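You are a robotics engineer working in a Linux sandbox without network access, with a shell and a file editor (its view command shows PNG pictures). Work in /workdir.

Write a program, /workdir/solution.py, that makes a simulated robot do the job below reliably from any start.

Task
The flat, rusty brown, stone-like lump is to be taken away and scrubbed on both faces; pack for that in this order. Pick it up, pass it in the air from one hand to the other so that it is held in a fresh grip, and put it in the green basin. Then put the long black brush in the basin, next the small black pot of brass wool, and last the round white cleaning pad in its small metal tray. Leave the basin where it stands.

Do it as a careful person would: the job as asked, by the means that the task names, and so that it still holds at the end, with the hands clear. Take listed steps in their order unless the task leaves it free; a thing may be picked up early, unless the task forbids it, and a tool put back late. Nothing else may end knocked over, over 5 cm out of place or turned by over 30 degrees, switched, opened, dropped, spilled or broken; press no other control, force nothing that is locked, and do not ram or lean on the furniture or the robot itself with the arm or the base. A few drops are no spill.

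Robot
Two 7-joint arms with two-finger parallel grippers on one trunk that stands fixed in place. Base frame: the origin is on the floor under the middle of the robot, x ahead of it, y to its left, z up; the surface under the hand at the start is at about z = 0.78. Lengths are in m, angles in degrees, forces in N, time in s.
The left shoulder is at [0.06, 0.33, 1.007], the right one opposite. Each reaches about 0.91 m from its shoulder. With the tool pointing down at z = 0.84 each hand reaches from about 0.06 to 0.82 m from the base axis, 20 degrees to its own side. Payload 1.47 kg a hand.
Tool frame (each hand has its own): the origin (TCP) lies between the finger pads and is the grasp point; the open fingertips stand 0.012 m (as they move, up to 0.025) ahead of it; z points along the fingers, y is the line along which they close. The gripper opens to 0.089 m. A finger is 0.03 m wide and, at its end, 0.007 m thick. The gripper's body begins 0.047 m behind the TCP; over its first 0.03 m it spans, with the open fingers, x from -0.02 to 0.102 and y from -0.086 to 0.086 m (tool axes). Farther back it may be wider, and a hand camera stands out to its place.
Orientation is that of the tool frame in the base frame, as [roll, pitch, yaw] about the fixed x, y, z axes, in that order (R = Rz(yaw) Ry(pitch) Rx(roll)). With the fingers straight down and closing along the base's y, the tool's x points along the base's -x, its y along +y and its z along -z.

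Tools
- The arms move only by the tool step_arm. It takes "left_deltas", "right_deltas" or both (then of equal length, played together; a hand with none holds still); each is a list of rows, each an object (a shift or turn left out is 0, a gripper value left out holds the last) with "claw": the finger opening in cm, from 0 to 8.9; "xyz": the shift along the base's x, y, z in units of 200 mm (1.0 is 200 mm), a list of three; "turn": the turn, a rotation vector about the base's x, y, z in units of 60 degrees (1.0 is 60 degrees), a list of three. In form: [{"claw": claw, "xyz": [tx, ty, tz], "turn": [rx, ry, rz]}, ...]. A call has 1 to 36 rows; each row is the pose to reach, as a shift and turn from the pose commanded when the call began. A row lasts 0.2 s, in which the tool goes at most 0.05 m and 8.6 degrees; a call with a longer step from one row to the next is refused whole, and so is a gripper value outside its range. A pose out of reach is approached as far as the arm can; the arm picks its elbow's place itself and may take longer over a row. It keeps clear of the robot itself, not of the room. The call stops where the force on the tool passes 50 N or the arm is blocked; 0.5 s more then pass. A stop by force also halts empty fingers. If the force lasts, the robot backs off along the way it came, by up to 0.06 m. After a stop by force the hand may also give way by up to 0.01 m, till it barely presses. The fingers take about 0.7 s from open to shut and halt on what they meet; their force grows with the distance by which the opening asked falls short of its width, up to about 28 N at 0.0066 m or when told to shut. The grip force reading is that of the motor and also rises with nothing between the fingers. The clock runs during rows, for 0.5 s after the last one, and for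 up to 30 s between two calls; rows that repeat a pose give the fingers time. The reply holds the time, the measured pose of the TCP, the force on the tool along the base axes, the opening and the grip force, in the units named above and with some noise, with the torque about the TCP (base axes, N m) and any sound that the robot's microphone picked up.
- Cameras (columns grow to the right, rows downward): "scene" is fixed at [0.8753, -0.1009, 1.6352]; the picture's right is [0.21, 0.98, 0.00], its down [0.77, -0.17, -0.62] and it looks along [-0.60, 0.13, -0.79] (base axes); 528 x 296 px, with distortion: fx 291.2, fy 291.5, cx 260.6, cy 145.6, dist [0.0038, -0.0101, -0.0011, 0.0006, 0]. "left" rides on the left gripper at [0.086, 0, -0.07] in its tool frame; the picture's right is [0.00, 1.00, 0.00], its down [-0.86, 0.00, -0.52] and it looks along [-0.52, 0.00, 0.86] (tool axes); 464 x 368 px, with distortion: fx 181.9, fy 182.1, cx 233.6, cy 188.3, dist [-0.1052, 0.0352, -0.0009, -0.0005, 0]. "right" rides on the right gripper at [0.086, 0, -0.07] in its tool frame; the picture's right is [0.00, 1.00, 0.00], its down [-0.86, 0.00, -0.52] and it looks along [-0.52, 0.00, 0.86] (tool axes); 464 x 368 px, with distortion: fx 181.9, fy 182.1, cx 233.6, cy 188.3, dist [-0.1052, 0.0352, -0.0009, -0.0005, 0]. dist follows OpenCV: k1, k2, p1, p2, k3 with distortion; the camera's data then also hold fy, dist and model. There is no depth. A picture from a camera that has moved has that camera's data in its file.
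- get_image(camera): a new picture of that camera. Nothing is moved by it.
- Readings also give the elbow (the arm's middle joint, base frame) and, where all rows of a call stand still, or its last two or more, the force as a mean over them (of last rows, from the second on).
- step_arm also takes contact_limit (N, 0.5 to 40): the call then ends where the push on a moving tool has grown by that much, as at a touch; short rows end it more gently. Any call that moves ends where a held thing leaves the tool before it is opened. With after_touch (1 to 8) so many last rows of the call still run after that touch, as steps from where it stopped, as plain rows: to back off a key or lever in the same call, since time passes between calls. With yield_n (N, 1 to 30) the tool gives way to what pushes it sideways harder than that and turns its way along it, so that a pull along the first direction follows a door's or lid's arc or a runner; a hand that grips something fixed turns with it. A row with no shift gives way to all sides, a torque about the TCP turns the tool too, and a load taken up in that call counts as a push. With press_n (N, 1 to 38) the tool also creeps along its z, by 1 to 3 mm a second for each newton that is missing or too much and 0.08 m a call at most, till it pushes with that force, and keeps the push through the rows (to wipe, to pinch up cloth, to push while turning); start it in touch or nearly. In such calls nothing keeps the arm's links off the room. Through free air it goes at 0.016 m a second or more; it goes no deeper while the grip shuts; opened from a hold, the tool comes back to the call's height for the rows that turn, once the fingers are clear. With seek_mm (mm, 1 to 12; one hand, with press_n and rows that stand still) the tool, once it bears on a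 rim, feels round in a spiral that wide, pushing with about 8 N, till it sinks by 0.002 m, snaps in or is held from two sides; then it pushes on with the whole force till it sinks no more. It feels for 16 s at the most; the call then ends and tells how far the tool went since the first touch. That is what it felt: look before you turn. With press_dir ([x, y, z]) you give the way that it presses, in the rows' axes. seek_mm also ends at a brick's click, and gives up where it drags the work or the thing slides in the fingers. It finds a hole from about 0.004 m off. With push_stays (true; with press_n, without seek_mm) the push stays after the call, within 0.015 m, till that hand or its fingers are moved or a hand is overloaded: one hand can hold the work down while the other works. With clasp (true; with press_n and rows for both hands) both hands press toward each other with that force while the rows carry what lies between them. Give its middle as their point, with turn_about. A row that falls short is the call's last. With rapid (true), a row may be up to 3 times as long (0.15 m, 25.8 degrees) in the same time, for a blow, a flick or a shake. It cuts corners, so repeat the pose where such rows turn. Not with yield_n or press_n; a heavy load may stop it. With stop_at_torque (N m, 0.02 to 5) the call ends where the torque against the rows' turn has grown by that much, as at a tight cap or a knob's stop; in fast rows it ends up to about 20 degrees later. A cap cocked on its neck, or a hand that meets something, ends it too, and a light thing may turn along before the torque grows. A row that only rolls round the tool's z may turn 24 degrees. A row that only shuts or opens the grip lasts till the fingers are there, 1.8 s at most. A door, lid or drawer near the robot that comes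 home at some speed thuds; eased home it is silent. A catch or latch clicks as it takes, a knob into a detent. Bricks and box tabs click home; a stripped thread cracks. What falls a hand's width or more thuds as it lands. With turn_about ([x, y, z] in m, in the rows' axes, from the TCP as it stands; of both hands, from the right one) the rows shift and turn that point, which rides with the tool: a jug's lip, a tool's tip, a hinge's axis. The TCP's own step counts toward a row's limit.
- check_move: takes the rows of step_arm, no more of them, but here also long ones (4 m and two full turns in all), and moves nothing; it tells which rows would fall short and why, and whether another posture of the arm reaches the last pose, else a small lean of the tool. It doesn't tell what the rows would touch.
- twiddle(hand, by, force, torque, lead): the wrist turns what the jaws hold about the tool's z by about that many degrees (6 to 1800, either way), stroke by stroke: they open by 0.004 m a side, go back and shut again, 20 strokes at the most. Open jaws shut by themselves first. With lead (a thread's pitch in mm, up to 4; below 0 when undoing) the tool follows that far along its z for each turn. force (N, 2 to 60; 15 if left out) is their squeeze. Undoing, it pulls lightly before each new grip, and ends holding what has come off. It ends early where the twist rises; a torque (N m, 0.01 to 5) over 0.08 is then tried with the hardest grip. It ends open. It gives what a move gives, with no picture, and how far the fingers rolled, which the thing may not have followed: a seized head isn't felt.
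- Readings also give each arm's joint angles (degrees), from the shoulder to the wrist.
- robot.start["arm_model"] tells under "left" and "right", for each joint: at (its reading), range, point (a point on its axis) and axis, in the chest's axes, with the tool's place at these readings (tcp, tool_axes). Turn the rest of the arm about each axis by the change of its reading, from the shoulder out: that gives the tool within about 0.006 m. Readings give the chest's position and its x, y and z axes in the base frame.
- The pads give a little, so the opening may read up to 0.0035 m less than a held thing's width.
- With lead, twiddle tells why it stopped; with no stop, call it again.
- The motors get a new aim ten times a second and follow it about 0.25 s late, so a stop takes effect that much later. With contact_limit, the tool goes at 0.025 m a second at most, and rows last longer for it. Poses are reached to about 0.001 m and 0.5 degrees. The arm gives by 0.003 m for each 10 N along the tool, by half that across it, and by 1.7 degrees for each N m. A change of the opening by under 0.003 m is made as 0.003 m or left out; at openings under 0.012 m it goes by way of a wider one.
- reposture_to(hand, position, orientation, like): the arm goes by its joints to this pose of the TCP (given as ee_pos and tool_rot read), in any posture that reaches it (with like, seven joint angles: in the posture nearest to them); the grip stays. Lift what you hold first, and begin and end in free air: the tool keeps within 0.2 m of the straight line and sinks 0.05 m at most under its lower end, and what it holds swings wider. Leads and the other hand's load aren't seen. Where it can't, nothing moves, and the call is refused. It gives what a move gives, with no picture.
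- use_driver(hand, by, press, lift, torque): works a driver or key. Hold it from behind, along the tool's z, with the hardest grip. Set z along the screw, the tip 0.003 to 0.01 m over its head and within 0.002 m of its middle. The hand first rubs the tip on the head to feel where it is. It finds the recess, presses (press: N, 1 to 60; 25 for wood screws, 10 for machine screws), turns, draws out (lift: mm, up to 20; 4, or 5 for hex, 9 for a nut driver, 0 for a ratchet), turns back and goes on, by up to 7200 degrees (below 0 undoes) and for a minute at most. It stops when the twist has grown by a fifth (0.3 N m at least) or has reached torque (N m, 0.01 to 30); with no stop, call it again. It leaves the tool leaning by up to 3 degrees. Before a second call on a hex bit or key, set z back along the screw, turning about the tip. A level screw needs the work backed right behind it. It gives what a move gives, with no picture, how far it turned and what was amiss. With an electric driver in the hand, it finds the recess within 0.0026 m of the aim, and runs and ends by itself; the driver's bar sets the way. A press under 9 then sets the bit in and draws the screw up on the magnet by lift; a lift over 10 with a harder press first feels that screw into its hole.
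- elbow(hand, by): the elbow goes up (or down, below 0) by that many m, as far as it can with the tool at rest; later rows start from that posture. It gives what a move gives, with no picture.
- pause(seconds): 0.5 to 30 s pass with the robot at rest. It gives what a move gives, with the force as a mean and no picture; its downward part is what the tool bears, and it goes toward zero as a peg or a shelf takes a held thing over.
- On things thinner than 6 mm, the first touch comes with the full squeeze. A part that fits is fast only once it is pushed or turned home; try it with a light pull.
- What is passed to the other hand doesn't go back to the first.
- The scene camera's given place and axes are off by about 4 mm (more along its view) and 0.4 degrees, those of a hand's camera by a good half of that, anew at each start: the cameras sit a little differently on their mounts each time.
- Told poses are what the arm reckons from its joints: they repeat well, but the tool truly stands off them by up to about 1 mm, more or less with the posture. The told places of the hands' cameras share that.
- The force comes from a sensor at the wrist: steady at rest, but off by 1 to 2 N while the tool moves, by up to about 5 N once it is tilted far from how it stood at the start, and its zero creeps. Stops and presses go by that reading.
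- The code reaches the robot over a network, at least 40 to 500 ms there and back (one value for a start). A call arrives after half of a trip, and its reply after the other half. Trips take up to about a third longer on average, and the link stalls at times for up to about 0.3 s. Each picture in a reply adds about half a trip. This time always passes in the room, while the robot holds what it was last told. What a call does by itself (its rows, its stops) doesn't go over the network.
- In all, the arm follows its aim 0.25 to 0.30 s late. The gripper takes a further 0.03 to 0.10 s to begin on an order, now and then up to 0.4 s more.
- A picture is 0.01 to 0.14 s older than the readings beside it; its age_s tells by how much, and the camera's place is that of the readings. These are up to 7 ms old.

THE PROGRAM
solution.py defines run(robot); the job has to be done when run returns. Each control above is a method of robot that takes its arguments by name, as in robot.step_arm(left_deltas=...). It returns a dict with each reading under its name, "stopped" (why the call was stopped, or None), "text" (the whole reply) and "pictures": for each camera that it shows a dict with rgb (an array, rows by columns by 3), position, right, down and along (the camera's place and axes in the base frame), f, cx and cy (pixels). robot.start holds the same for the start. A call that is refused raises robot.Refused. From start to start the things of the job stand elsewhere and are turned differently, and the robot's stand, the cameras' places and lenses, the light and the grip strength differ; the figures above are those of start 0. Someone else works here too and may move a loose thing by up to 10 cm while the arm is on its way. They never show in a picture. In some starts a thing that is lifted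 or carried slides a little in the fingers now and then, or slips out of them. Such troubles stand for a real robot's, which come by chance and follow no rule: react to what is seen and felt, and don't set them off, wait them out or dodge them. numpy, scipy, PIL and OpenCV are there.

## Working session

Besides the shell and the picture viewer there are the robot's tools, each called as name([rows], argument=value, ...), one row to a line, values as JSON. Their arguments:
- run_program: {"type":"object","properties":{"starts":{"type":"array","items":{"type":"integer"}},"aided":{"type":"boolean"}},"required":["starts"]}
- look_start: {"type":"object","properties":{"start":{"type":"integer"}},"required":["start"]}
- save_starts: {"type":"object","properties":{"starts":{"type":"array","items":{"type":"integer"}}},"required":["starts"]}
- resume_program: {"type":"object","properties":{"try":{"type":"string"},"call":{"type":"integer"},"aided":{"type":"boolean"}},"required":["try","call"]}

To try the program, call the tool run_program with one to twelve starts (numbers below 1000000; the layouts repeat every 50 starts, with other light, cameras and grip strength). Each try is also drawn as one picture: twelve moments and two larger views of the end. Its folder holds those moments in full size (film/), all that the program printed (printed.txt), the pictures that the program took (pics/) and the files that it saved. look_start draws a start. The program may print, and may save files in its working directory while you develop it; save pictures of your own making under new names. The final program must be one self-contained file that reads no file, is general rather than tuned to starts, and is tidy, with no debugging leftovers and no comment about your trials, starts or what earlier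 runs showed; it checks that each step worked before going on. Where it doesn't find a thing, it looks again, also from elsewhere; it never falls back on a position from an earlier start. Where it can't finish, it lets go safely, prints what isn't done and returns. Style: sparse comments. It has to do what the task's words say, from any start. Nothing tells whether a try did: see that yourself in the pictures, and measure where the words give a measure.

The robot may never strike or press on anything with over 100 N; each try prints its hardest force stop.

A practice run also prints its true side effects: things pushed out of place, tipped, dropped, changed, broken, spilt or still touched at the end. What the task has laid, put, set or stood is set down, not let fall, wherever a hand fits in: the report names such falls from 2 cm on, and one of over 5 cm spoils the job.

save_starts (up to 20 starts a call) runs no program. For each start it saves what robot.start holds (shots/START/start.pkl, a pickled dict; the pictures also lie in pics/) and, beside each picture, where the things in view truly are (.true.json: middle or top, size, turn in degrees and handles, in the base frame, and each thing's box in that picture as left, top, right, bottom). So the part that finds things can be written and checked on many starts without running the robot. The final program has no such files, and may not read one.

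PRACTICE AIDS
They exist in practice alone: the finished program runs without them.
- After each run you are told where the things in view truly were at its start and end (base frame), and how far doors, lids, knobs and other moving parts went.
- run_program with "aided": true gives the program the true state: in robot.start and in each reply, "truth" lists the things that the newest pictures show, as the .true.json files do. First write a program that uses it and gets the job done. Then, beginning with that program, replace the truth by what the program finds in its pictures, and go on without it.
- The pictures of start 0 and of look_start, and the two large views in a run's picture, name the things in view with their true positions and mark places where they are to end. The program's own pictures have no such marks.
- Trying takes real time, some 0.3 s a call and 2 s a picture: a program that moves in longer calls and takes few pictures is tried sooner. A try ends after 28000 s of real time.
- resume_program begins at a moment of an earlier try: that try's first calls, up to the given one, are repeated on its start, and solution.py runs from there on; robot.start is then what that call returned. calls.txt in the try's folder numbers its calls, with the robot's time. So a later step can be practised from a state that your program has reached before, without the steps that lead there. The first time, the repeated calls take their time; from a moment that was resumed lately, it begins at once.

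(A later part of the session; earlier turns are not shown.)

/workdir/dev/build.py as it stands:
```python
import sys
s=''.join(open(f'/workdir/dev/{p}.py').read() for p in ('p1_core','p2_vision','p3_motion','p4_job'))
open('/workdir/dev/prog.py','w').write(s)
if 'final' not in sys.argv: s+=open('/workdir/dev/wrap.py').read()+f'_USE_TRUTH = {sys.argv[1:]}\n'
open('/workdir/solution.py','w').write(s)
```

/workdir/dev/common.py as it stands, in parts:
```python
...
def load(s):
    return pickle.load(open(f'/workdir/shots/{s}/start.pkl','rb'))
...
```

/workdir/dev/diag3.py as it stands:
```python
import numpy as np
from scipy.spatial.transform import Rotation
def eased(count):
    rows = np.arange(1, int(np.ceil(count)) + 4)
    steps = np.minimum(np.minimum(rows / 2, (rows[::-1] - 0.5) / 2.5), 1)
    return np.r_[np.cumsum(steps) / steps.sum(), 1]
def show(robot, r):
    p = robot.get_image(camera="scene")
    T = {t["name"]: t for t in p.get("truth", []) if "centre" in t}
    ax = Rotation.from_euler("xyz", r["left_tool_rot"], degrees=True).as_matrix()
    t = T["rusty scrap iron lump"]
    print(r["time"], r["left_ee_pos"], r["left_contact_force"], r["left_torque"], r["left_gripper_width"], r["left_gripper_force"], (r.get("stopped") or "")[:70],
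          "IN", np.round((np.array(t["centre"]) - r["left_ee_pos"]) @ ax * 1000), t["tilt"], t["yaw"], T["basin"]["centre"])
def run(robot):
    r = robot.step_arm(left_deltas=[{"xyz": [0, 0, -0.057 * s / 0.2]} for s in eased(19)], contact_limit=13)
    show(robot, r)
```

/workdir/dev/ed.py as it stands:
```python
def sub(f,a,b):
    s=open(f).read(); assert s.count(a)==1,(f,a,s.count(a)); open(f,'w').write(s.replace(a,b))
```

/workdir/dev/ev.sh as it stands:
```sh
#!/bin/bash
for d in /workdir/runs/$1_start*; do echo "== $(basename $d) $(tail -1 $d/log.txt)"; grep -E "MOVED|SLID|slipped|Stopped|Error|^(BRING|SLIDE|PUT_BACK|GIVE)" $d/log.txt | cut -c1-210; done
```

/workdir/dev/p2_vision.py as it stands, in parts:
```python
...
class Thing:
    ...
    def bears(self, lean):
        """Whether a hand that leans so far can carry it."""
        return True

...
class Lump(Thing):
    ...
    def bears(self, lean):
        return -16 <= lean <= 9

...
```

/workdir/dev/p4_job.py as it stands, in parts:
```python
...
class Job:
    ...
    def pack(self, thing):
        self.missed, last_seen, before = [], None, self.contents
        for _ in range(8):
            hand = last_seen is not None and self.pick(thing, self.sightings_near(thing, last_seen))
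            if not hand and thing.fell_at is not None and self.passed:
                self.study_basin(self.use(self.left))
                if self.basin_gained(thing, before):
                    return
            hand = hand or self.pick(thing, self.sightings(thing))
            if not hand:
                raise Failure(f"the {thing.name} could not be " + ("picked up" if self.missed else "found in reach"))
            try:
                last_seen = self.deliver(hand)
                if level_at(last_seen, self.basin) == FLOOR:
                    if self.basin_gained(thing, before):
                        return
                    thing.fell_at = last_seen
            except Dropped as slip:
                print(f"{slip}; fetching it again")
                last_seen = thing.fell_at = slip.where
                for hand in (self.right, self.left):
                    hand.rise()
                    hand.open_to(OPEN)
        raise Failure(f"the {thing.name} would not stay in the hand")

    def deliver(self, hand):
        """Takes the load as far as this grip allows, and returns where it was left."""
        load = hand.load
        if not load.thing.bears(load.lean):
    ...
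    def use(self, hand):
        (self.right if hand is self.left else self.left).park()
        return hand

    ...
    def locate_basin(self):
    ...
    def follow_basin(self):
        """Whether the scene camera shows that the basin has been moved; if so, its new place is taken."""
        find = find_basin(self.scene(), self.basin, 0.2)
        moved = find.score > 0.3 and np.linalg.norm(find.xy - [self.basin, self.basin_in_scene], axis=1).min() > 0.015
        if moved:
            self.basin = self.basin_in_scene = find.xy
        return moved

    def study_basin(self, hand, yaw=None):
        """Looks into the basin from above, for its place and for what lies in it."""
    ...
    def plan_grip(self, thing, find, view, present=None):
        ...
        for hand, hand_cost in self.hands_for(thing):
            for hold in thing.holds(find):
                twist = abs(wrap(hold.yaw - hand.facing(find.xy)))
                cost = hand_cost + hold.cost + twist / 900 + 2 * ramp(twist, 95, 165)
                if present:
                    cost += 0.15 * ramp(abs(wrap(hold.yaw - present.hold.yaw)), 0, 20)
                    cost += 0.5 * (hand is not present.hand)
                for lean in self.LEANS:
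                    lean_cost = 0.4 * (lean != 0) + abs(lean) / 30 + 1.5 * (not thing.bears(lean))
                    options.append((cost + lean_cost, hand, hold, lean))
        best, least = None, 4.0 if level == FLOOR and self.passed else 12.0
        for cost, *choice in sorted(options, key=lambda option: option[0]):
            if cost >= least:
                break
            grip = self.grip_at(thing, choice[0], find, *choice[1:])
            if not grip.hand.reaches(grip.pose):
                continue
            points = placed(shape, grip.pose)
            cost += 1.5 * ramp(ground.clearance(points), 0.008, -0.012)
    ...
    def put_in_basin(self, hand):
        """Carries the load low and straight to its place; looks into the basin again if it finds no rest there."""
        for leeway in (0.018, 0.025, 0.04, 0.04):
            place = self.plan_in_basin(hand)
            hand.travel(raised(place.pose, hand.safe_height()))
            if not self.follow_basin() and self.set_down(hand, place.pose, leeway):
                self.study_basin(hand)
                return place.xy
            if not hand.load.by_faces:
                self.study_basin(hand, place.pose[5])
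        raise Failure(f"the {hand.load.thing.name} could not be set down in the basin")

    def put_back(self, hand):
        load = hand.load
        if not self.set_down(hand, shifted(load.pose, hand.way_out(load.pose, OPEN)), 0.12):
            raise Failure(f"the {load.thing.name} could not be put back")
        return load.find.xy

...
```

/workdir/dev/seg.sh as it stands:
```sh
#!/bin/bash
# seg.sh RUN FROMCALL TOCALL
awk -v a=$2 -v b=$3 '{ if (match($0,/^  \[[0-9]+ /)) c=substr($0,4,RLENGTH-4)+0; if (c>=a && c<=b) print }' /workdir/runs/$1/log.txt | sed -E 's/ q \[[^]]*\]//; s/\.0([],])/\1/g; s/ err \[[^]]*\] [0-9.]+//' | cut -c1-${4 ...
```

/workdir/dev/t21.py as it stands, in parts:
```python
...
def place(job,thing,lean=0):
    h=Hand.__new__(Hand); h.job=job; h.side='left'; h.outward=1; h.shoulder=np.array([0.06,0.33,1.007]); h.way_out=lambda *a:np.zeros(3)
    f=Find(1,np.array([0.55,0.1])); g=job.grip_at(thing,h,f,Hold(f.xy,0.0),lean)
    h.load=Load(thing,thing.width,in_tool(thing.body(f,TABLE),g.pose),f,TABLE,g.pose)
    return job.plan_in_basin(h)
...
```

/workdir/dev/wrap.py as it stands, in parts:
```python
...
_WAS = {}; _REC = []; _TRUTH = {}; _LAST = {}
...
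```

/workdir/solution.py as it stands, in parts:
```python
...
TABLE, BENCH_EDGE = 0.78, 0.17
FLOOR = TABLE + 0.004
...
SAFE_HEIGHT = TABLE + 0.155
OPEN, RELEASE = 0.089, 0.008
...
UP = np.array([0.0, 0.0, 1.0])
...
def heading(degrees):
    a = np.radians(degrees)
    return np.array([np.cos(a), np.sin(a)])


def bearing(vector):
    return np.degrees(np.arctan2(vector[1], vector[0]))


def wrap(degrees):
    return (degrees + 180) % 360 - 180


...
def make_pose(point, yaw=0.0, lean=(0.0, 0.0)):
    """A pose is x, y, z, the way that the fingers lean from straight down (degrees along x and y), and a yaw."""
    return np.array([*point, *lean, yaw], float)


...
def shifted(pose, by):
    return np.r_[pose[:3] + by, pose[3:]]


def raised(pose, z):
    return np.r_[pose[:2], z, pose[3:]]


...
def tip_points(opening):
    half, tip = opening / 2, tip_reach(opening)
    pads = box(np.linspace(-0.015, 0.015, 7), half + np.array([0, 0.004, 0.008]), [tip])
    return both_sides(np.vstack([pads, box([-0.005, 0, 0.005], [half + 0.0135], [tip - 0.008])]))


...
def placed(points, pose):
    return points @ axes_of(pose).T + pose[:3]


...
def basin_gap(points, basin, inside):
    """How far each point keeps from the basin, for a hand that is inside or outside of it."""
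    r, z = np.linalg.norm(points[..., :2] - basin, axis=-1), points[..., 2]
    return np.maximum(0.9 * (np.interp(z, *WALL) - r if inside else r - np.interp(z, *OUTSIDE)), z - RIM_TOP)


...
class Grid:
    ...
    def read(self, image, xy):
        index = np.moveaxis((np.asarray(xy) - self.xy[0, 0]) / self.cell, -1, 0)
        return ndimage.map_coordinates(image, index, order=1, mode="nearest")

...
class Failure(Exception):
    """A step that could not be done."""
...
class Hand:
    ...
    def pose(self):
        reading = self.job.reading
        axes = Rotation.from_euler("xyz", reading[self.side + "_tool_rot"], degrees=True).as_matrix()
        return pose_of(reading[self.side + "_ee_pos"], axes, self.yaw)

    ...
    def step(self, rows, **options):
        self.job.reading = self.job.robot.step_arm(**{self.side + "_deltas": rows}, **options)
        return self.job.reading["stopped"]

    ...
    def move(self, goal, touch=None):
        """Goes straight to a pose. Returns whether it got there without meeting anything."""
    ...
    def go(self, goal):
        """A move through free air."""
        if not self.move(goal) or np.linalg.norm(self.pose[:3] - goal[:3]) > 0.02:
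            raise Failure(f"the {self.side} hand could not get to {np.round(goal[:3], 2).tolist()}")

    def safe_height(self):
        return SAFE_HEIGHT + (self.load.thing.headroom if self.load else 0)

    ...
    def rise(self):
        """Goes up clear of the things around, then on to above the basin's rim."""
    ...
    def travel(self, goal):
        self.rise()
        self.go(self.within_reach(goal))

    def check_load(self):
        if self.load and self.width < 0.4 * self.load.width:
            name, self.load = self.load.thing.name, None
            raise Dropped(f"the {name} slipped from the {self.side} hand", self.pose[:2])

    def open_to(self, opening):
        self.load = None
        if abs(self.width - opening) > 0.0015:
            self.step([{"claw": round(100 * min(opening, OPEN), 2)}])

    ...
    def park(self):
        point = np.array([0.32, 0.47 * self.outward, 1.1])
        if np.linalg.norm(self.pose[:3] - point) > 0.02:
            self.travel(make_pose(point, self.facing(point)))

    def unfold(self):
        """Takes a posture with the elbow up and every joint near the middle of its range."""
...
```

```bash
cd /workdir; sed 's/contact_limit=13/contact_limit=5/' dev/diag3.py > solution.py; grep -n -A22 "^def basin_gap\|^def wall_\|^def level_at" dev/p1_core.py | head -90; grep -n "^[A-Z_, ]* = " dev/p1_core.py
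```

```text
151:def level_at(xy, basin):
152-    return FLOOR if basin is not None and np.linalg.norm(xy - basin) < WALL[1][2] else TABLE
153-
154-
155:def basin_gap(points, basin, inside):
156-    """How far each point keeps from the basin, for a hand that is inside or outside of it."""
157-    r, z = np.linalg.norm(points[..., :2] - basin, axis=-1), points[..., 2]
158-    return np.maximum(0.9 * (np.interp(z, *WALL) - r if inside else r - np.interp(z, *OUTSIDE)), z - RIM_TOP)
159-
160-
161-def way_out(shape, pose, basin):
162-    """The shift that takes a shape out from under the basin's rim, which overhangs the bench."""
163-    if level_at(pose[:2], basin) == FLOOR:
164-        return np.zeros(3)
165-    points, outward = placed(shape, pose), bearing(pose[:2] - basin)
166-    along, across = ((points[points[:, 2] < RIM_TOP, :2] - basin) @ spin(outward)).T
167-    overlap = np.sqrt(np.maximum((RIM_RADIUS + 0.005) ** 2 - across ** 2, 0)) - along
168-    return np.r_[overlap.max(initial=0) * heading(outward), 0]
169-
170-
171-# ---------------------------------------------------------------- pictures
172-
173-class View:
174-    """A picture with its camera. Colours are kept as log brightness, redness and blueness against the bench's."""
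175-
176-    def __init__(self, picture, offset=(0, 0, 0), tint=None, hidden=(), basin=None):
177-        self.position = np.asarray(picture["position"]) + offset
12:TABLE, BENCH_EDGE = 0.78, 0.17
13:FLOOR = TABLE + 0.004
14:WALL = FLOOR + np.array([0, 0.012, 0.026, 0.097]), np.array([0.107, 0.115, 0.123, 0.143])
15:OUTSIDE = TABLE + np.array([0, 0.03, 0.07, 0.085]), np.array([0.115, 0.128, 0.14, 0.158])
16:RIM_RADIUS, RIM_TOP = 0.158, TABLE + 0.107
17:SAFE_HEIGHT = TABLE + 0.155
18:OPEN, RELEASE = 0.089, 0.008
19:PASSING = -90.0
20:CAMERA, WRIST = np.array([0.086, 0.0, -0.07]), 0.269
21:UP = np.array([0.0, 0.0, 1.0])
22:ENTRY = 0.04 * UP
313:    OFFSETS = box(*[np.linspace(-0.0064, 0.0064, 17)] * 3)
314:    BLUR_BIAS = np.array([0.00085, 0.0, -0.0006])
```

resume_program(try="044_start1041", call=37, aided=true)

```text
start 1041: the program ran to its end; ended at 103 s after 2 calls; force stops 0; side effects: iron lump is still touched; picture: runs/056_start1041/film.png
truly, at the start (base frame, m): rusty scrap iron lump middle [0.323, -0.183, 0.792], turned 115.0 degrees; basin top [0.34, 0.13, 0.784], turned 90.0 degrees; flux brush middle [0.376, -0.073, 0.789], turned -162.0 degrees; brass wool tip cleaner middle [0.54, 0.13, 0.795], turned 90.0 degrees; alcohol pad middle [0.629, 0.123, 0.787], turned 83.0 degrees; basin middle [0.34, 0.13, 0.833], turned 90.0 degrees; soldering iron middle [0.573, 0.23, 0.825], turned -180.0 degrees; soldering station middle [0.544, 0.38, 0.83], turned 90.0 degrees; insulating tape middle [0.5, -0.165, 0.789], turned 90.0 degrees; lid middle [0.52, -0.07, 0.798], turned 90.0 degrees; rosin tin middle [0.52, -0.07, 0.79], turned 90.0 degrees; soldering iron stand middle [0.58, 0.23, 0.807], turned 90.0 degrees
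truly, at the end (base frame, m): rusty scrap iron lump middle [0.339, 0.064, 0.81], turned 33.0 degrees; basin top [0.34, 0.13, 0.784], turned 90.0 degrees; flux brush middle [0.376, -0.073, 0.789], turned -162.0 degrees; brass wool tip cleaner middle [0.54, 0.13, 0.795], turned 90.0 degrees; alcohol pad middle [0.629, 0.123, 0.787], turned 83.0 degrees; basin middle [0.34, 0.13, 0.833], turned 90.0 degrees; solder reel middle [0.566, 0.028, 0.794], turned 70.0 degrees; lid middle [0.52, -0.07, 0.798], turned 90.0 degrees; rosin tin middle [0.52, -0.07, 0.79], turned 90.0 degrees; soldering iron stand middle [0.58, 0.23, 0.807], turned 90.0 degrees; insulating tape middle [0.5, -0.165, 0.789], turned 90.0 degrees; soldering iron middle [0.573, 0.23, 0.825], turned -180.0 degrees; cross screwdriver middle [0.23, -0.45, 0.795], turned 90.0 degrees; capacitor discharger middle [0.677, -0.019, 0.787], turned 102.0 degrees; soldering station middle [0.544, 0.38, 0.83], turned 90.0 degrees; soldering station switch middle [0.611, 0.344, 0.814], turned to -12.0 degrees (shut -12.0, open 12.0)
truly, parts that move: soldering station switch turns from -12 (shut) to 12 (open) degrees: -12 at the start, -12 to -12 on the way, -12 at the end
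102.3 [0.3395, 0.078, 0.8231] [0.0, 0.4, -8.1] [0.04, 0.02, -0.05] 0.0235 24.3 stopped in row 18 (left hand): the force on the tool changed by as muc IN [-0. -0. 19.] 42 33.0 [0.34, 0.13, 0.833]
```

```bash
cd /workdir; cp dev/final_v2.py solution.py; cd dev; ./seg.sh 026_start133 33 40 200; grep -n -A16 "^def gripper_points\|^def finger_points\|^def tip_reach" p1_core.py
```

```text
  [33 69s] l [0.32, -0.218, 0.965] [0, -74, -1]  w 0.0236 F [-2.6, -1, -9.5] IN [-0, -0, 13] tilt 16 yaw -139 
  [34 70s] l [0.324, -0.173, 0.966] [0, -69, -1]  w 0.0236 F [-2.7, -1.1, -9.3] IN [-0, -0, 13] tilt 21 yaw -141 
FALL rusty lump 0.18 [0.324, -0.173, 0.967, 0.227, -69.5, -0.347] r 0.253
FELL {'name': 'rusty scrap iron lump', 'centre': [0.324, -0.182, 0.954], 'size': [0.09, 0.074, 0.024], 'yaw': -141, 'tilt': 20, 'foot_top_z': [0.923, 0.985]}
forced; fetching it again
  MOVED call 37 rusty scrap iron lump [0.324, -0.182, 0.954] -> [0.324, -0.162, 0.932] d 0.030 yaw -141.0 -> -141.0 tilt 20
PICK rusty lump
  MOVED call 38 rusty scrap iron lump [0.324, -0.162, 0.932] -> [0.323, -0.068, 0.792] d 0.169 yaw -141.0 -> -142.0 tilt 0
  MOVED call 38 basin [0.34, 0.08, 0.833] -> [0.348, 0.146, 0.833] d 0.066 yaw 90.0 -> 94.0 tilt 0
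  [38 80s] l [0.32, 0.47, 1.1] [0, 0, 28]  w 0.0889 F [-0.2, -0.1, -0.4]  
  [39 84s] r [0.278, -0.201, 1.023] [19, 11, 31]  w 0.0889 F [-0.4, 0.2, 0.2]  
  pic 7 right survey call 40
  find rusty lump pic 7 score 0.94 [0.324, -0.071] ang 217 roll 0 ERR [1.3, -2.8] yaw -1.4 tilt 0
  find rusty lump pic 7 score 0.67 [0.357, -0.009] ang 200 roll 0 ERR [33.6, 58.6] yaw -18.2 tilt 0
  grip None
  grip None
  find rusty lump pic 7 score 0.94 [0.324, -0.071] ang 217 roll 0 ERR [1.3, -2.8] yaw -1.4 tilt 0
  find rusty lump pic 7 score 0.67 [0.357, -0.009] ang 200 roll 0 ERR [33.8, 58.6] yaw -18.4 tilt 0
  grip None
  grip None
88:def tip_reach(opening):
89-    """How far the fingertips stand ahead of the TCP; the fingers swing on links."""
90-    swing = 0.795 * opening / OPEN - 0.155
91-    return 0.012 + 0.0547 * (np.sqrt(1 - swing ** 2) - 0.768)
92-
93-
94-def box(xs, ys, zs):
95-    return np.stack(np.meshgrid(xs, ys, zs, indexing="ij"), -1).reshape(-1, 3)
96-
97-
98-def circle(radius, count=24):
99-    return radius * heading(np.arange(count) * 360 / count).T
100-
101-
102-def prism(outline, bottom, top):
103-    return np.vstack([at_height(outline, bottom), at_height(outline, top)])
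104-
--
116:def finger_points(opening):
117-    half, tip = opening / 2, tip_reach(opening)
118-    shanks = box(np.linspace(-0.015, 0.015, 4), half + np.array([0.006, 0.014]), [tip - 0.012, tip - 0.035])
119-    return np.vstack([tip_points(opening), both_sides(shanks)])
120-
121-
122-def body_points(opening):
123-    half, tip = opening / 2, tip_reach(opening)
124-    return np.vstack([
125-        both_sides(np.vstack([box([-0.01, 0.01], [half + 0.03], [tip - 0.058]),
126-                              box([-0.01, 0.01], [0.056 + 0.7 * half], [-0.04 - 0.6 * half])])),
127-        box([-0.022, 0.022], np.linspace(-0.054, 0.054, 5), [-0.047]),
128-        box([-0.03, 0.03], np.linspace(-0.054, 0.054, 5), [-0.09]),
129-        box([-0.037, 0.037], np.linspace(-0.048, 0.048, 5), [-0.14]),
130-        box([-0.042, -0.058], [-0.02, 0, 0.02], [-0.08, -0.095, -0.11, -0.124]),
131-        box([0.072, 0.087, 0.104], [-0.016, 0.016], [-0.066, -0.085, -0.1]),
132-        *[at_height(circle(radius, 12), -back) for back, radius in ((0.17, 0.044), (0.21, 0.046), (0.25, 0.05))]])
--
135:def gripper_points(opening):
136-    return np.vstack([finger_points(opening), body_points(opening)])
137-
138-
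139-def placed(points, pose):
140-    return points @ axes_of(pose).T + pose[:3]
141-
142-
143-def in_tool(points, pose):
144-    return (points - pose[:3]) @ axes_of(pose)
145-
146-
147-def rim_of(basin):
148-    return at_height(basin + circle(RIM_RADIUS), RIM_TOP)
149-
150-
151-def level_at(xy, basin):
```

```bash
cd /workdir/dev; python - <<'E'
from ed import sub
sub('p4_job.py','''                    hand.rise()
                    hand.open_to(OPEN)
        raise Failure(f"the {thing.name} would not stay in the hand")
''','''                    hand.rise()
                    hand.open_to(OPEN)
                stood = self.basin
                if isinstance(thing, Lump) and (self.passed or self.follow_basin()):
                    self.restore_basin(self.use(self.left), stood)
        raise Failure(f"the {thing.name} would not stay in the hand")
''')
sub('p4_job.py','''                self.study_basin(hand)
                return place.xy
''','''                self.restore_basin(hand, self.basin)
                return place.xy
''')
sub('p4_job.py','''    def put_back(self, hand):
''','''    def restore_basin(self, hand, stood):
        """Looks into the basin, and draws it back by its wall if it has been pushed from where it stood."""
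        self.study_basin(hand)
        for _ in range(3):
            back = stood - self.basin
            if np.linalg.norm(back) < 0.012:
                return
            print(f"the basin was pushed {100 * np.linalg.norm(back):.1f} cm aside; drawing it back")
            way, facing = heading(bearing(back)), hand.facing(self.basin)
            start = make_pose([*(self.basin + 0.095 * way), FLOOR + 0.065],
                              facing + np.clip(wrap(bearing(-back) - facing), -150, 150))
            slack = basin_gap(placed(tip_points(0.02), start), self.basin, True).min()
            hand.open_to(0.02)
            hand.travel(raised(start, SAFE_HEIGHT))
            if hand.move(start, touch=5):
                hand.move(shifted(start, [*(back + slack * way), 0]), touch=25)
                hand.go(shifted(hand.pose, [*(-0.015 * way), 0]))
            self.study_basin(hand)

    def put_back(self, hand):
''')
E
cat > forced.py <<'E'

_set_down = Job.set_down
def _forced(self, hand, pose, leeway):
    if hand.load.by_faces and not _WAS.get('forced'):
        _WAS['forced'] = True
        k = int(round(abs(self.robot.start['left_ee_pos'][0]) * 1e4 + abs(self.robot.start['right_ee_pos'][1]) * 1e4)) % 4
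        up = (0.012, 0.04, 0.08, 0.14)[k]
        hand.travel(raised(pose, hand.safe_height()))
        hand.go(shifted(pose, up * UP))
        print('forced release at', up)
        hand.step([{"claw": 2.7}]); hand.step([{}] * 4)
        hand.check_load()
    return _set_down(self, hand, pose, leeway)
Job.set_down = _forced
def _work(self):
    self.right.unfold(); self.left.unfold(); self.locate_basin()
    self.pack(self.to_do[0]); self.left.park(); self.right.park()
Job.work = _work
E
python build.py; cat forced.py >> ../solution.py
```

```text
(no output)
```

run_program(starts=[547,549,550,553,554,555,556,557], aided=true)

```text
start 547: the program ran to its end; ended at 153 s after 68 calls; force stops 0; side effects: none; picture: runs/057_start547/film.png
truly, at the start (base frame, m): rusty scrap iron lump middle [0.264, -0.119, 0.792], turned -59.0 degrees; basin top [0.34, 0.18, 0.784], turned 90.0 degrees; flux brush middle [0.62, 0.035, 0.789], turned 94.0 degrees; brass wool tip cleaner middle [0.54, 0.18, 0.795], turned 90.0 degrees; alcohol pad middle [0.625, 0.19, 0.787], turned 90.0 degrees; basin middle [0.34, 0.18, 0.833], turned 90.0 degrees; lid middle [0.52, -0.02, 0.798], turned 90.0 degrees; insulating tape middle [0.5, -0.115, 0.789], turned 90.0 degrees; soldering iron middle [0.573, 0.28, 0.825], turned -180.0 degrees; solder reel middle [0.566, 0.078, 0.794], turned 70.0 degrees; tube neck board middle [0.535, -0.231, 0.789], turned 90.0 degrees; soldering station middle [0.544, 0.43, 0.83], turned 90.0 degrees
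truly, at the end (base frame, m): rusty scrap iron lump middle [0.263, 0.177, 0.796], turned -71.0 degrees; basin top [0.342, 0.177, 0.784], turned 85.0 degrees; flux brush middle [0.62, 0.035, 0.789], turned 94.0 degrees; brass wool tip cleaner middle [0.54, 0.18, 0.795], turned 90.0 degrees; alcohol pad middle [0.625, 0.19, 0.787], turned 90.0 degrees; cross screwdriver middle [0.23, -0.4, 0.795], turned 90.0 degrees; soldering station middle [0.544, 0.43, 0.83], turned 90.0 degrees; soldering station plug middle [0.52, 0.703, 0.88], turned 0.0 degrees; soldering station cord middle [0.514, 0.61, 0.794]; anode cap middle [0.545, -0.395, 0.787], turned 90.0 degrees; basin middle [0.342, 0.177, 0.833], turned 85.0 degrees; degaussing lead middle [0.599, -0.506, 0.8]; temperature dial middle [0.618, 0.448, 0.813], turned to 0.0 degrees (shut 0.0, open 270.0); soldering station switch middle [0.611, 0.394, 0.814], turned to -12.0 degrees (shut -12.0, open 12.0); soldering iron middle [0.573, 0.28, 0.825], turned -180.0 degrees; tube neck board middle [0.535, -0.231, 0.789], turned 90.0 degrees
truly, parts that move: temperature dial turns from 0 (shut) to 270 (open) degrees: 0 at the start, 0 to 0 on the way, 0 at the end; soldering station switch turns from -12 (shut) to 12 (open) degrees: -12 at the start, -12 to -12 on the way, -12 at the end
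forced release at 0.08
the rusty lump slipped from the left hand; fetching it again
the basin was pushed 5.2 cm aside; drawing it back
All four things are in the basin.
cpu 5 s pics 15 calls 68

start 549: the program ran to its end; ended at 167 s after 69 calls; force stops 0; side effects: none; picture: runs/057_start549/film.png
truly, at the start (base frame, m): rusty scrap iron lump middle [0.381, -0.123, 0.792], turned -142.0 degrees; basin top [0.39, 0.13, 0.784], turned 90.0 degrees; flux brush middle [0.67, -0.015, 0.789], turned 94.0 degrees; brass wool tip cleaner middle [0.59, 0.13, 0.795], turned 90.0 degrees; alcohol pad middle [0.702, 0.123, 0.787], turned 86.0 degrees; basin middle [0.39, 0.13, 0.833], turned 90.0 degrees; soldering station middle [0.594, 0.38, 0.83], turned 90.0 degrees; soldering iron middle [0.623, 0.23, 0.825], turned -180.0 degrees; soldering iron stand middle [0.63, 0.23, 0.807], turned 90.0 degrees; soldering station switch middle [0.661, 0.344, 0.814], turned to -12.0 degrees (shut -12.0, open 12.0); lid middle [0.57, -0.07, 0.798], turned 90.0 degrees; insulating tape middle [0.55, -0.165, 0.789], turned 90.0 degrees; temperature dial middle [0.669, 0.398, 0.813], turned to 0.0 degrees (shut 0.0, open 270.0); rosin tin middle [0.57, -0.07, 0.79], turned 90.0 degrees; solder reel middle [0.616, 0.027, 0.794], turned 70.0 degrees; tube neck board middle [0.585, -0.281, 0.789], turned 90.0 degrees
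truly, at the end (base frame, m): rusty scrap iron lump middle [0.336, 0.103, 0.796], turned -39.0 degrees; basin top [0.39, 0.13, 0.784], turned 90.0 degrees; flux brush middle [0.67, -0.015, 0.789], turned 94.0 degrees; brass wool tip cleaner middle [0.59, 0.13, 0.795], turned 90.0 degrees; alcohol pad middle [0.702, 0.123, 0.787], turned 86.0 degrees; cross screwdriver middle [0.28, -0.45, 0.795], turned 90.0 degrees; soldering station plug middle [0.57, 0.653, 0.88], turned 0.0 degrees; soldering station middle [0.594, 0.38, 0.83], turned 90.0 degrees; soldering station cord middle [0.564, 0.56, 0.794]; basin middle [0.39, 0.13, 0.833], turned 90.0 degrees; tube neck board middle [0.585, -0.281, 0.789], turned 90.0 degrees
truly, parts that move: soldering station switch turns from -12 (shut) to 12 (open) degrees: -12 at the start, -12 to -12 on the way, -12 at the end; temperature dial turns from 0 (shut) to 270 (open) degrees: 0 at the start, 0 to 0 on the way, 0 at the end
forced release at 0.08
the rusty lump slipped from the left hand; fetching it again
All four things are in the basin.
cpu 5 s pics 14 calls 69

start 550: the program ran to its end; ended at 199 s after 89 calls; force stops 0; side effects: none; picture: runs/057_start550/film.png
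truly, at the start (base frame, m): rusty scrap iron lump middle [0.309, -0.211, 0.792], turned -61.0 degrees; basin top [0.34, 0.13, 0.784], turned 90.0 degrees; flux brush middle [0.62, -0.015, 0.789], turned 94.0 degrees; brass wool tip cleaner middle [0.54, 0.13, 0.795], turned 90.0 degrees; alcohol pad middle [0.616, 0.123, 0.787], turned 86.0 degrees; basin middle [0.34, 0.13, 0.833], turned 90.0 degrees; soldering station middle [0.544, 0.38, 0.83], turned 90.0 degrees; soldering iron middle [0.573, 0.23, 0.825], turned -180.0 degrees; soldering iron stand middle [0.58, 0.23, 0.807], turned 90.0 degrees; soldering station switch middle [0.611, 0.344, 0.814], turned to -12.0 degrees (shut -12.0, open 12.0); lid middle [0.52, -0.07, 0.798], turned 90.0 degrees; insulating tape middle [0.5, -0.165, 0.789], turned 90.0 degrees; temperature dial middle [0.619, 0.398, 0.813], turned to 0.0 degrees (shut 0.0, open 270.0); rosin tin middle [0.52, -0.07, 0.79], turned 90.0 degrees; solder reel middle [0.566, 0.027, 0.794], turned 70.0 degrees; tube neck board middle [0.535, -0.281, 0.789], turned 90.0 degrees
truly, at the end (base frame, m): rusty scrap iron lump middle [0.377, 0.11, 0.796], turned 113.0 degrees; basin top [0.34, 0.131, 0.784], turned 83.0 degrees; flux brush middle [0.62, -0.015, 0.789], turned 94.0 degrees; brass wool tip cleaner middle [0.54, 0.13, 0.795], turned 90.0 degrees; alcohol pad middle [0.616, 0.123, 0.787], turned 86.0 degrees; cross screwdriver middle [0.23, -0.45, 0.795], turned 90.0 degrees; soldering station plug middle [0.52, 0.653, 0.88], turned 0.0 degrees; soldering station middle [0.544, 0.38, 0.83], turned 90.0 degrees; soldering station cord middle [0.514, 0.56, 0.794]; anode cap middle [0.545, -0.445, 0.787], turned 90.0 degrees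; temperature dial middle [0.619, 0.398, 0.813], turned to 0.0 degrees (shut 0.0, open 270.0); tube neck board middle [0.535, -0.281, 0.789], turned 90.0 degrees; soldering station switch middle [0.611, 0.344, 0.814], turned to -12.0 degrees (shut -12.0, open 12.0); basin middle [0.34, 0.131, 0.833], turned 83.0 degrees
truly, parts that move: soldering station switch turns from -12 (shut) to 12 (open) degrees: -12 at the start, -12 to -12 on the way, -12 at the end; temperature dial turns from 0 (shut) to 270 (open) degrees: 0 at the start, 0 to 0 on the way, 0 at the end
forced release at 0.08
the rusty lump slipped from the left hand; fetching it again
the basin was pushed 3.8 cm aside; drawing it back
the basin was pushed 1.7 cm aside; drawing it back
All four things are in the basin.
cpu 6 s pics 18 calls 89

start 553: the program ran to its end; ended at 177 s after 75 calls; force stops 0; side effects: none; picture: runs/057_start553/film.png
truly, at the start (base frame, m): rusty scrap iron lump middle [0.295, -0.236, 0.792], turned 25.0 degrees; basin top [0.34, 0.13, 0.784], turned 90.0 degrees; flux brush middle [0.62, -0.015, 0.789], turned 94.0 degrees; brass wool tip cleaner middle [0.54, 0.13, 0.795], turned 90.0 degrees; alcohol pad middle [0.642, 0.141, 0.787], turned -15.0 degrees; basin middle [0.34, 0.13, 0.833], turned 90.0 degrees; soldering iron middle [0.573, 0.23, 0.825], turned -180.0 degrees; insulating tape middle [0.5, -0.165, 0.789], turned 90.0 degrees; lid middle [0.52, -0.07, 0.798], turned 90.0 degrees; soldering station middle [0.544, 0.38, 0.83], turned 90.0 degrees; solder reel middle [0.566, 0.028, 0.794], turned 70.0 degrees; soldering iron stand middle [0.58, 0.23, 0.807], turned 90.0 degrees; rosin tin middle [0.52, -0.07,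 0.79], turned 90.0 degrees; tube neck board middle [0.535, -0.281, 0.789], turned 90.0 degrees
truly, at the end (base frame, m): rusty scrap iron lump middle [0.369, 0.126, 0.796], turned -116.0 degrees; basin top [0.344, 0.128, 0.784], turned 114.0 degrees; flux brush middle [0.62, -0.015, 0.789], turned 94.0 degrees; brass wool tip cleaner middle [0.541, 0.131, 0.795], turned 90.0 degrees; alcohol pad middle [0.642, 0.141, 0.787], turned -15.0 degrees; cross screwdriver middle [0.23, -0.45, 0.795], turned 90.0 degrees; soldering station plug middle [0.52, 0.653, 0.88], turned 0.0 degrees; soldering station middle [0.544, 0.38, 0.83], turned 90.0 degrees; soldering station cord middle [0.514, 0.56, 0.794]; anode cap middle [0.545, -0.445, 0.787], turned 90.0 degrees; degaussing lead middle [0.599, -0.556, 0.8]; tube screw middle [0.571, -0.682, 0.837], turned 99.0 degrees; temperature dial middle [0.618, 0.398, 0.813], turned to 0.0 degrees (shut 0.0, open 270.0); tube neck board middle [0.535, -0.281, 0.789], turned 90.0 degrees; soldering station switch middle [0.611, 0.344, 0.814], turned to -12.0 degrees (shut -12.0, open 12.0); basin middle [0.344, 0.128, 0.833], turned 114.0 degrees
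truly, parts that move: temperature dial turns from 0 (shut) to 270 (open) degrees: 0 at the start, 0 to 0 on the way, 0 at the end; soldering station switch turns from -12 (shut) to 12 (open) degrees: -12 at the start, -12 to -12 on the way, -12 at the end
forced release at 0.14
the rusty lump slipped from the left hand; fetching it again
the basin was pushed 9.9 cm aside; drawing it back
All four things are in the basin.
cpu 5 s pics 16 calls 75

start 554: the program ran to its end; ended at 127 s after 52 calls; force stops 0; side effects: none; picture: runs/057_start554/film.png
truly, at the start (base frame, m): rusty scrap iron lump middle [0.366, -0.123, 0.792], turned -6.0 degrees; basin top [0.34, 0.13, 0.784], turned 90.0 degrees; flux brush middle [0.836, 0.127, 0.789], turned 64.0 degrees; brass wool tip cleaner middle [0.54, 0.13, 0.795], turned 90.0 degrees; alcohol pad middle [0.66, 0.107, 0.787], turned -145.0 degrees; basin middle [0.34, 0.13, 0.833], turned 90.0 degrees; insulating tape middle [0.5, -0.165, 0.789], turned 90.0 degrees; lid middle [0.52, -0.07, 0.798], turned 90.0 degrees; rosin tin middle [0.52, -0.07, 0.79], turned 90.0 degrees; soldering iron middle [0.573, 0.23, 0.825], turned -180.0 degrees; tube neck board middle [0.535, -0.281, 0.789], turned 90.0 degrees; soldering station middle [0.544, 0.38, 0.83], turned 90.0 degrees
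truly, at the end (base frame, m): rusty scrap iron lump middle [0.345, 0.06, 0.796], turned -146.0 degrees; basin top [0.34, 0.126, 0.784], turned 90.0 degrees; flux brush middle [0.836, 0.127, 0.789], turned 64.0 degrees; brass wool tip cleaner middle [0.54, 0.13, 0.795], turned 90.0 degrees; alcohol pad middle [0.66, 0.107, 0.787], turned -145.0 degrees; cross screwdriver middle [0.23, -0.45, 0.795], turned 90.0 degrees; soldering station plug middle [0.52, 0.653, 0.88], turned 0.0 degrees; soldering station middle [0.544, 0.38, 0.83], turned 90.0 degrees; soldering station cord middle [0.514, 0.56, 0.794]; anode cap middle [0.545, -0.445, 0.787], turned 90.0 degrees; temperature dial middle [0.619, 0.398, 0.813], turned to 0.0 degrees (shut 0.0, open 270.0); tube neck board middle [0.535, -0.281, 0.789], turned 90.0 degrees; basin middle [0.34, 0.126, 0.833], turned 90.0 degrees
truly, parts that move: temperature dial turns from 0 (shut) to 270 (open) degrees: 0 at the start, 0 to 0 on the way, 0 at the end
forced release at 0.012
All four things are in the basin.
cpu 3 s pics 9 calls 52

start 555: the program ran to its end; ended at 160 s after 72 calls; force stops 0; side effects: none; picture: runs/057_start555/film.png
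truly, at the start (base frame, m): rusty scrap iron lump middle [0.337, -0.314, 0.792], turned 149.0 degrees; basin top [0.34, 0.13, 0.784], turned 90.0 degrees; flux brush middle [0.333, -0.141, 0.789], turned -171.0 degrees; brass wool tip cleaner middle [0.54, 0.13, 0.795], turned 90.0 degrees; alcohol pad middle [0.655, 0.133, 0.787], turned -164.0 degrees; insulating tape middle [0.5, -0.165, 0.789], turned 90.0 degrees; basin middle [0.34, 0.13, 0.833], turned 90.0 degrees; lid middle [0.52, -0.07, 0.798], turned 90.0 degrees; rosin tin middle [0.52, -0.07, 0.79], turned 90.0 degrees; tube neck board middle [0.535, -0.281, 0.789], turned 90.0 degrees; solder reel middle [0.566, 0.028, 0.794], turned 70.0 degrees; soldering iron middle [0.573, 0.23, 0.825], turned -180.0 degrees; soldering station middle [0.544, 0.38, 0.83], turned 90.0 degrees; soldering iron stand middle [0.58, 0.23, 0.807], turned 90.0 degrees; thick cable offcut middle [0.678, -0.142, 0.784]
truly, at the end (base frame, m): rusty scrap iron lump middle [0.362, 0.102, 0.796], turned 11.0 degrees; basin top [0.34, 0.127, 0.784], turned 89.0 degrees; flux brush middle [0.333, -0.141, 0.789], turned -171.0 degrees; brass wool tip cleaner middle [0.54, 0.13, 0.795], turned 90.0 degrees; alcohol pad middle [0.655, 0.133, 0.787], turned -164.0 degrees; cross screwdriver middle [0.23, -0.45, 0.795], turned 90.0 degrees; soldering station plug middle [0.52, 0.653, 0.88], turned 0.0 degrees; soldering station middle [0.544, 0.38, 0.83], turned 90.0 degrees; soldering station cord middle [0.514, 0.56, 0.794]; anode cap middle [0.545, -0.445, 0.787], turned 90.0 degrees; temperature dial middle [0.618, 0.398, 0.813], turned to 0.0 degrees (shut 0.0, open 270.0); tube neck board middle [0.535, -0.281, 0.789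], turned 90.0 degrees; soldering station switch middle [0.611, 0.344, 0.814], turned to -12.0 degrees (shut -12.0, open 12.0); basin middle [0.34, 0.127, 0.833], turned 89.0 degrees
truly, parts that move: temperature dial turns from 0 (shut) to 270 (open) degrees: 0 at the start, 0 to 0 on the way, 0 at the end; soldering station switch turns from -12 (shut) to 12 (open) degrees: -12 at the start, -12 to -12 on the way, -12 at the end
forced release at 0.04
the rusty lump slipped from the left hand; fetching it again
the basin was pushed 1.8 cm aside; drawing it back
All four things are in the basin.
cpu 4 s pics 14 calls 72

start 556: the program ran to its end; ended at 301 s after 128 calls; force stops 0; side effects: none; picture: runs/057_start556/film.png
truly, at the start (base frame, m): rusty scrap iron lump middle [0.352, -0.345, 0.792], turned -56.0 degrees; basin top [0.34, 0.13, 0.784], turned 90.0 degrees; flux brush middle [0.62, -0.015, 0.789], turned 94.0 degrees; brass wool tip cleaner middle [0.54, 0.13, 0.795], turned 90.0 degrees; alcohol pad middle [0.625, 0.14, 0.787], turned 90.0 degrees; basin middle [0.34, 0.13, 0.833], turned 90.0 degrees; lid middle [0.52, -0.07, 0.798], turned 90.0 degrees; insulating tape middle [0.5, -0.165, 0.789], turned 90.0 degrees
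truly, at the end (base frame, m): rusty scrap iron lump middle [0.363, 0.07, 0.796], turned -170.0 degrees; basin top [0.34, 0.129, 0.784], turned 86.0 degrees; flux brush middle [0.62, -0.015, 0.789], turned 94.0 degrees; brass wool tip cleaner middle [0.54, 0.13, 0.795], turned 90.0 degrees; alcohol pad middle [0.625, 0.14, 0.787], turned 90.0 degrees; cross screwdriver middle [0.23, -0.45, 0.795], turned 90.0 degrees; soldering station plug middle [0.52, 0.653, 0.88], turned 0.0 degrees; soldering station middle [0.544, 0.38, 0.83], turned 90.0 degrees; soldering station cord middle [0.514, 0.56, 0.794]; anode cap middle [0.545, -0.445, 0.787], turned 90.0 degrees; degaussing lead middle [0.599, -0.556, 0.8]; tube screw middle [0.57, -0.682, 0.837], turned 99.0 degrees; temperature dial middle [0.619, 0.398, 0.813], turned to 0.0 degrees (shut 0.0, open 270.0); tube neck board middle [0.535, -0.281, 0.789], turned 90.0 degrees; soldering station switch middle [0.611, 0.344, 0.814], turned to -12.0 degrees (shut -12.0, open 12.0); basin middle [0.34, 0.129, 0.833], turned 86.0 degrees
truly, parts that move: temperature dial turns from 0 (shut) to 270 (open) degrees: 0 at the start, 0 to 0 on the way, 0 at the end; soldering station switch turns from -12 (shut) to 12 (open) degrees: -12 at the start, -12 to -12 on the way, -12 at the end
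the rusty lump slipped from the right hand; fetching it again
the rusty lump slipped from the right hand; fetching it again
forced release at 0.04
the rusty lump slipped from the left hand; fetching it again
the basin was pushed 2.2 cm aside; drawing it back
All four things are in the basin.
cpu 11 s pics 27 calls 128

start 557: the program ran to its end; ended at 130 s after 59 calls; force stops 0; side effects: none; picture: runs/057_start557/film.png
truly, at the start (base frame, m): rusty scrap iron lump middle [0.287, -0.108, 0.792], turned -60.0 degrees; basin top [0.34, 0.18, 0.784], turned 90.0 degrees; flux brush middle [0.62, 0.035, 0.789], turned 94.0 degrees; brass wool tip cleaner middle [0.54, 0.18, 0.795], turned 90.0 degrees; alcohol pad middle [0.649, 0.163, 0.787], turned 93.0 degrees; insulating tape middle [0.5, -0.115, 0.789], turned 90.0 degrees; basin middle [0.34, 0.18, 0.833], turned 90.0 degrees; lid middle [0.52, -0.02, 0.798], turned 90.0 degrees; rosin tin middle [0.52, -0.02, 0.79], turned 90.0 degrees; tube neck board middle [0.535, -0.231, 0.789], turned 90.0 degrees; solder reel middle [0.566, 0.078, 0.794], turned 70.0 degrees; soldering iron middle [0.573, 0.28, 0.825], turned -180.0 degrees; thick cable offcut middle [0.678, -0.092, 0.784]
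truly, at the end (base frame, m): rusty scrap iron lump middle [0.34, 0.117, 0.796], turned -128.0 degrees; basin top [0.34, 0.178, 0.784], turned 90.0 degrees; flux brush middle [0.62, 0.035, 0.789], turned 94.0 degrees; brass wool tip cleaner middle [0.54, 0.18, 0.795], turned 90.0 degrees; alcohol pad middle [0.649, 0.163, 0.787], turned 93.0 degrees; cross screwdriver middle [0.23, -0.4, 0.795], turned 90.0 degrees; soldering station middle [0.544, 0.43, 0.83], turned 90.0 degrees; soldering station cord middle [0.514, 0.61, 0.794]; anode cap middle [0.545, -0.395, 0.787], turned 90.0 degrees; basin middle [0.34, 0.178, 0.833], turned 90.0 degrees; degaussing lead middle [0.599, -0.506, 0.8]; soldering iron middle [0.573, 0.28, 0.825], turned -180.0 degrees; tube neck board middle [0.535, -0.231, 0.789], turned 90.0 degrees; soldering iron stand middle [0.58, 0.28, 0.807], turned 90.0 degrees
forced release at 0.012
All four things are in the basin.
cpu 4 s pics 12 calls 59
```

```bash
cd /workdir; cp dev/final_v2.py solution.py; cd dev; ./ev.sh 057 | cut -c1-150
```

```text
== 057_start547 cpu 5 s pics 15 calls 68
  MOVED call 38 basin [0.34, 0.18, 0.833] -> [0.287, 0.18, 0.833] d 0.053 yaw 90.0 -> 84.0 tilt 0
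the rusty lump slipped from the left hand; fetching it again
  MOVED call 51 rusty scrap iron lump [0.208, 0.182, 0.796] -> [0.262, 0.177, 0.796] d 0.054 yaw -72.0 -> -71.0 tilt 0
  MOVED call 51 basin [0.287, 0.18, 0.833] -> [0.341, 0.177, 0.833] d 0.054 yaw 84.0 -> 85.0 tilt 0
== 057_start549 cpu 5 s pics 14 calls 69
the rusty lump slipped from the left hand; fetching it again
== 057_start550 cpu 6 s pics 18 calls 89
  MOVED call 38 basin [0.34, 0.13, 0.833] -> [0.325, 0.097, 0.833] d 0.036 yaw 90.0 -> 84.0 tilt 0
the rusty lump slipped from the left hand; fetching it again
  MOVED call 51 rusty scrap iron lump [0.294, 0.041, 0.796] -> [0.307, 0.075, 0.796] d 0.036 yaw 100.0 -> 99.0 tilt 180
  MOVED call 51 basin [0.325, 0.097, 0.833] -> [0.339, 0.13, 0.833] d 0.036 yaw 84.0 -> 82.0 tilt 0
  MOVED call 53 rusty scrap iron lump [0.307, 0.075, 0.796] -> [0.313, 0.091, 0.796] d 0.017 yaw 99.0 -> 99.0 tilt 180
  MOVED call 53 basin [0.339, 0.13, 0.833] -> [0.345, 0.147, 0.833] d 0.018 yaw 82.0 -> 82.0 tilt 0
  MOVED call 61 rusty scrap iron lump [0.313, 0.091, 0.796] -> [0.308, 0.075, 0.796] d 0.017 yaw 99.0 -> 99.0 tilt 180
  MOVED call 61 basin [0.345, 0.147, 0.833] -> [0.34, 0.131, 0.833] d 0.017 yaw 82.0 -> 83.0 tilt 0
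== 057_start553 cpu 5 s pics 16 calls 75
  MOVED call 39 basin [0.34, 0.13, 0.833] -> [0.407, 0.057, 0.833] d 0.099 yaw 90.0 -> 115.0 tilt 0
the rusty lump slipped from the left hand; fetching it again
  MOVED call 51 rusty scrap iron lump [0.465, 0.019, 0.796] -> [0.401, 0.089, 0.796] d 0.095 yaw -115.0 -> -116.0 tilt 180
  MOVED call 51 basin [0.407, 0.057, 0.833] -> [0.344, 0.128, 0.833] d 0.095 yaw 115.0 -> 114.0 tilt 0
SLIDE_CLEAR rusty lump
== 057_start554 cpu 3 s pics 9 calls 52
== 057_start555 cpu 4 s pics 14 calls 72
  MOVED call 11 neck board wire [0.698, -0.363, 0.834] -> [0.699, -0.356, 0.832] d 0.007 yaw None -> None tilt None
  MOVED call 38 basin [0.34, 0.13, 0.833] -> [0.341, 0.113, 0.833] d 0.017 yaw 90.0 -> 90.0 tilt 0
the rusty lump slipped from the left hand; fetching it again
  MOVED call 49 rusty scrap iron lump [0.349, 0.045, 0.796] -> [0.346, 0.059, 0.796] d 0.014 yaw 11.0 -> 10.0 tilt 0
  MOVED call 49 basin [0.341, 0.113, 0.833] -> [0.339, 0.128, 0.833] d 0.015 yaw 90.0 -> 89.0 tilt 0
SLIDE_CLEAR rusty lump
== 057_start556 cpu 11 s pics 27 calls 128
  MOVED call 10 neck board wire [0.698, -0.367, 0.834] -> [0.698, -0.356, 0.832] d 0.011 yaw None -> None tilt None
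  MOVED call 14 neck board wire [0.698, -0.356, 0.832] -> [0.698, -0.367, 0.834] d 0.011 yaw None -> None tilt None
  MOVED call 18 neck board wire [0.698, -0.367, 0.834] -> [0.698, -0.356, 0.832] d 0.011 yaw None -> None tilt None
the rusty lump slipped from the right hand; fetching it again
  MOVED call 30 neck board wire [0.698, -0.356, 0.832] -> [0.698, -0.367, 0.834] d 0.011 yaw None -> None tilt None
  MOVED call 31 neck board wire [0.698, -0.367, 0.834] -> [0.698, -0.356, 0.832] d 0.011 yaw None -> None tilt None
  SLID call 35 t 70-73 right rusty lump [-6.0, 0.0, 11.0] -> [33.0, 15.0, 159.0] tilt 8 -> 0 z 0.792 w 0.0 stopped in row 15 (right hand): the held th
the rusty lump slipped from the right hand; fetching it again
  SLID call 66 t 140-144 left rusty lump [-1.0, 0.0, 15.0] -> [-2.0, 0.0, 19.0] tilt 18 -> 42 z 0.953 w 0.0236 
  MOVED call 70 basin [0.34, 0.13, 0.833] -> [0.341, 0.114, 0.833] d 0.016 yaw 90.0 -> 89.0 tilt 0
the rusty lump slipped from the left hand; fetching it again
  MOVED call 81 rusty scrap iron lump [0.341, 0.048, 0.796] -> [0.338, 0.068, 0.796] d 0.020 yaw -142.0 -> -143.0 tilt 0
  MOVED call 81 basin [0.343, 0.109, 0.833] -> [0.34, 0.129, 0.833] d 0.020 yaw 87.0 -> 86.0 tilt 0
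  SLID call 101 t 222-228 left rusty lump [2.0, 1.0, 8.0] -> [-4.0, -1.0, 17.0] tilt 0 -> 51 z 0.948 w 0.0808 
== 057_start557 cpu 4 s pics 12 calls 59
  MOVED call 11 rusty scrap iron lump [0.287, -0.108, 0.792] -> [0.272, -0.199, 0.792] d 0.092 yaw -60.0 -> -55.0 tilt 0
```

```bash
cd /workdir/dev; ./seg.sh 057_start550 49 55 150; python - <<'E'
from ed import sub
sub('p4_job.py','''                hand.move(shifted(start, [*(back + slack * way), 0]), touch=25)
''','''                hand.move(shifted(start, [*(back + slack * way), 0]), touch=25)
                self.basin = self.basin + hand.pose[:2] - start[:2] - slack * way
''')
sub('p4_job.py','''                    lean_cost = 0.4 * (lean != 0) + abs(lean) / 30 + 1.5 * (not thing.bears(lean))
                    options.append((cost + lean_cost, hand, hold, lean))
''','''                    dragging = 0 if thing.bears(lean) else 1.5 if level == TABLE else 6
                    options.append((cost + 0.4 * (lean != 0) + abs(lean) / 30 + dragging, hand, hold, lean))
''')
s=open('forced.py').read()
s=s[:s.index('def _work')]
s=s.replace('(0.012, 0.04, 0.08, 0.14)[k]','(0.03, 0.06, 0.1, 0.14)[k]')
open('forced_full.py','w').write(s)
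E
python build.py; cat forced_full.py >> ../solution.py; grep -n "def bears" -A3 p2_vision.py
```

```text
  [49 98s] l [0.364, 0.182, 0.935] [0, 0, -115]  w 0.0195 F [-0.3, -0.4, 0.1]  
  [50 103s] l [0.364, 0.182, 0.849] [0, 0, -115] T w 0.0195 F [-0.5, -0.2, 0]  
  MOVED call 51 rusty scrap iron lump [0.294, 0.041, 0.796] -> [0.307, 0.075, 0.796] d 0.036 yaw 100.0 -> 99.0 tilt 180
  MOVED call 51 basin [0.325, 0.097, 0.833] -> [0.339, 0.13, 0.833] d 0.036 yaw 84.0 -> 82.0 tilt 0
  [51 108s] l [0.386, 0.229, 0.849] [0, 0, -115] T w 0.0195 F [-2.5, -5.5, 3.9]  
  [52 110s] l [0.38, 0.213, 0.851] [0, -0, -115]  w 0.0195 F [0, -0.6, 0.1]  
  MOVED call 53 rusty scrap iron lump [0.307, 0.075, 0.796] -> [0.313, 0.091, 0.796] d 0.017 yaw 99.0 -> 99.0 tilt 180
  MOVED call 53 basin [0.339, 0.13, 0.833] -> [0.345, 0.147, 0.833] d 0.018 yaw 82.0 -> 82.0 tilt 0
  [53 112s] l [0.4, 0.257, 0.889] [0, -0, -115]  w 0.0195 F [-2, -3.7, 0.1]  
  [54 113s] l [0.4, 0.256, 0.935] [-0, -0, -115]  w 0.0195 F [-0.4, -0.3, 0.3]  
  [55 117s] l [0.309, 0.109, 1.02] [0, 0, -42]  w 0.0195 F [-0.2, -0.3, -0.2]  
  pic 10 left study_basin call 56
115:    def bears(self, lean):
116-        """Whether a hand that leans so far can carry it."""
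117-        return True
118-
--
164:    def bears(self, lean):
165-        return -16 <= lean <= 9
166-
167-    def frame(self, find, level):
```

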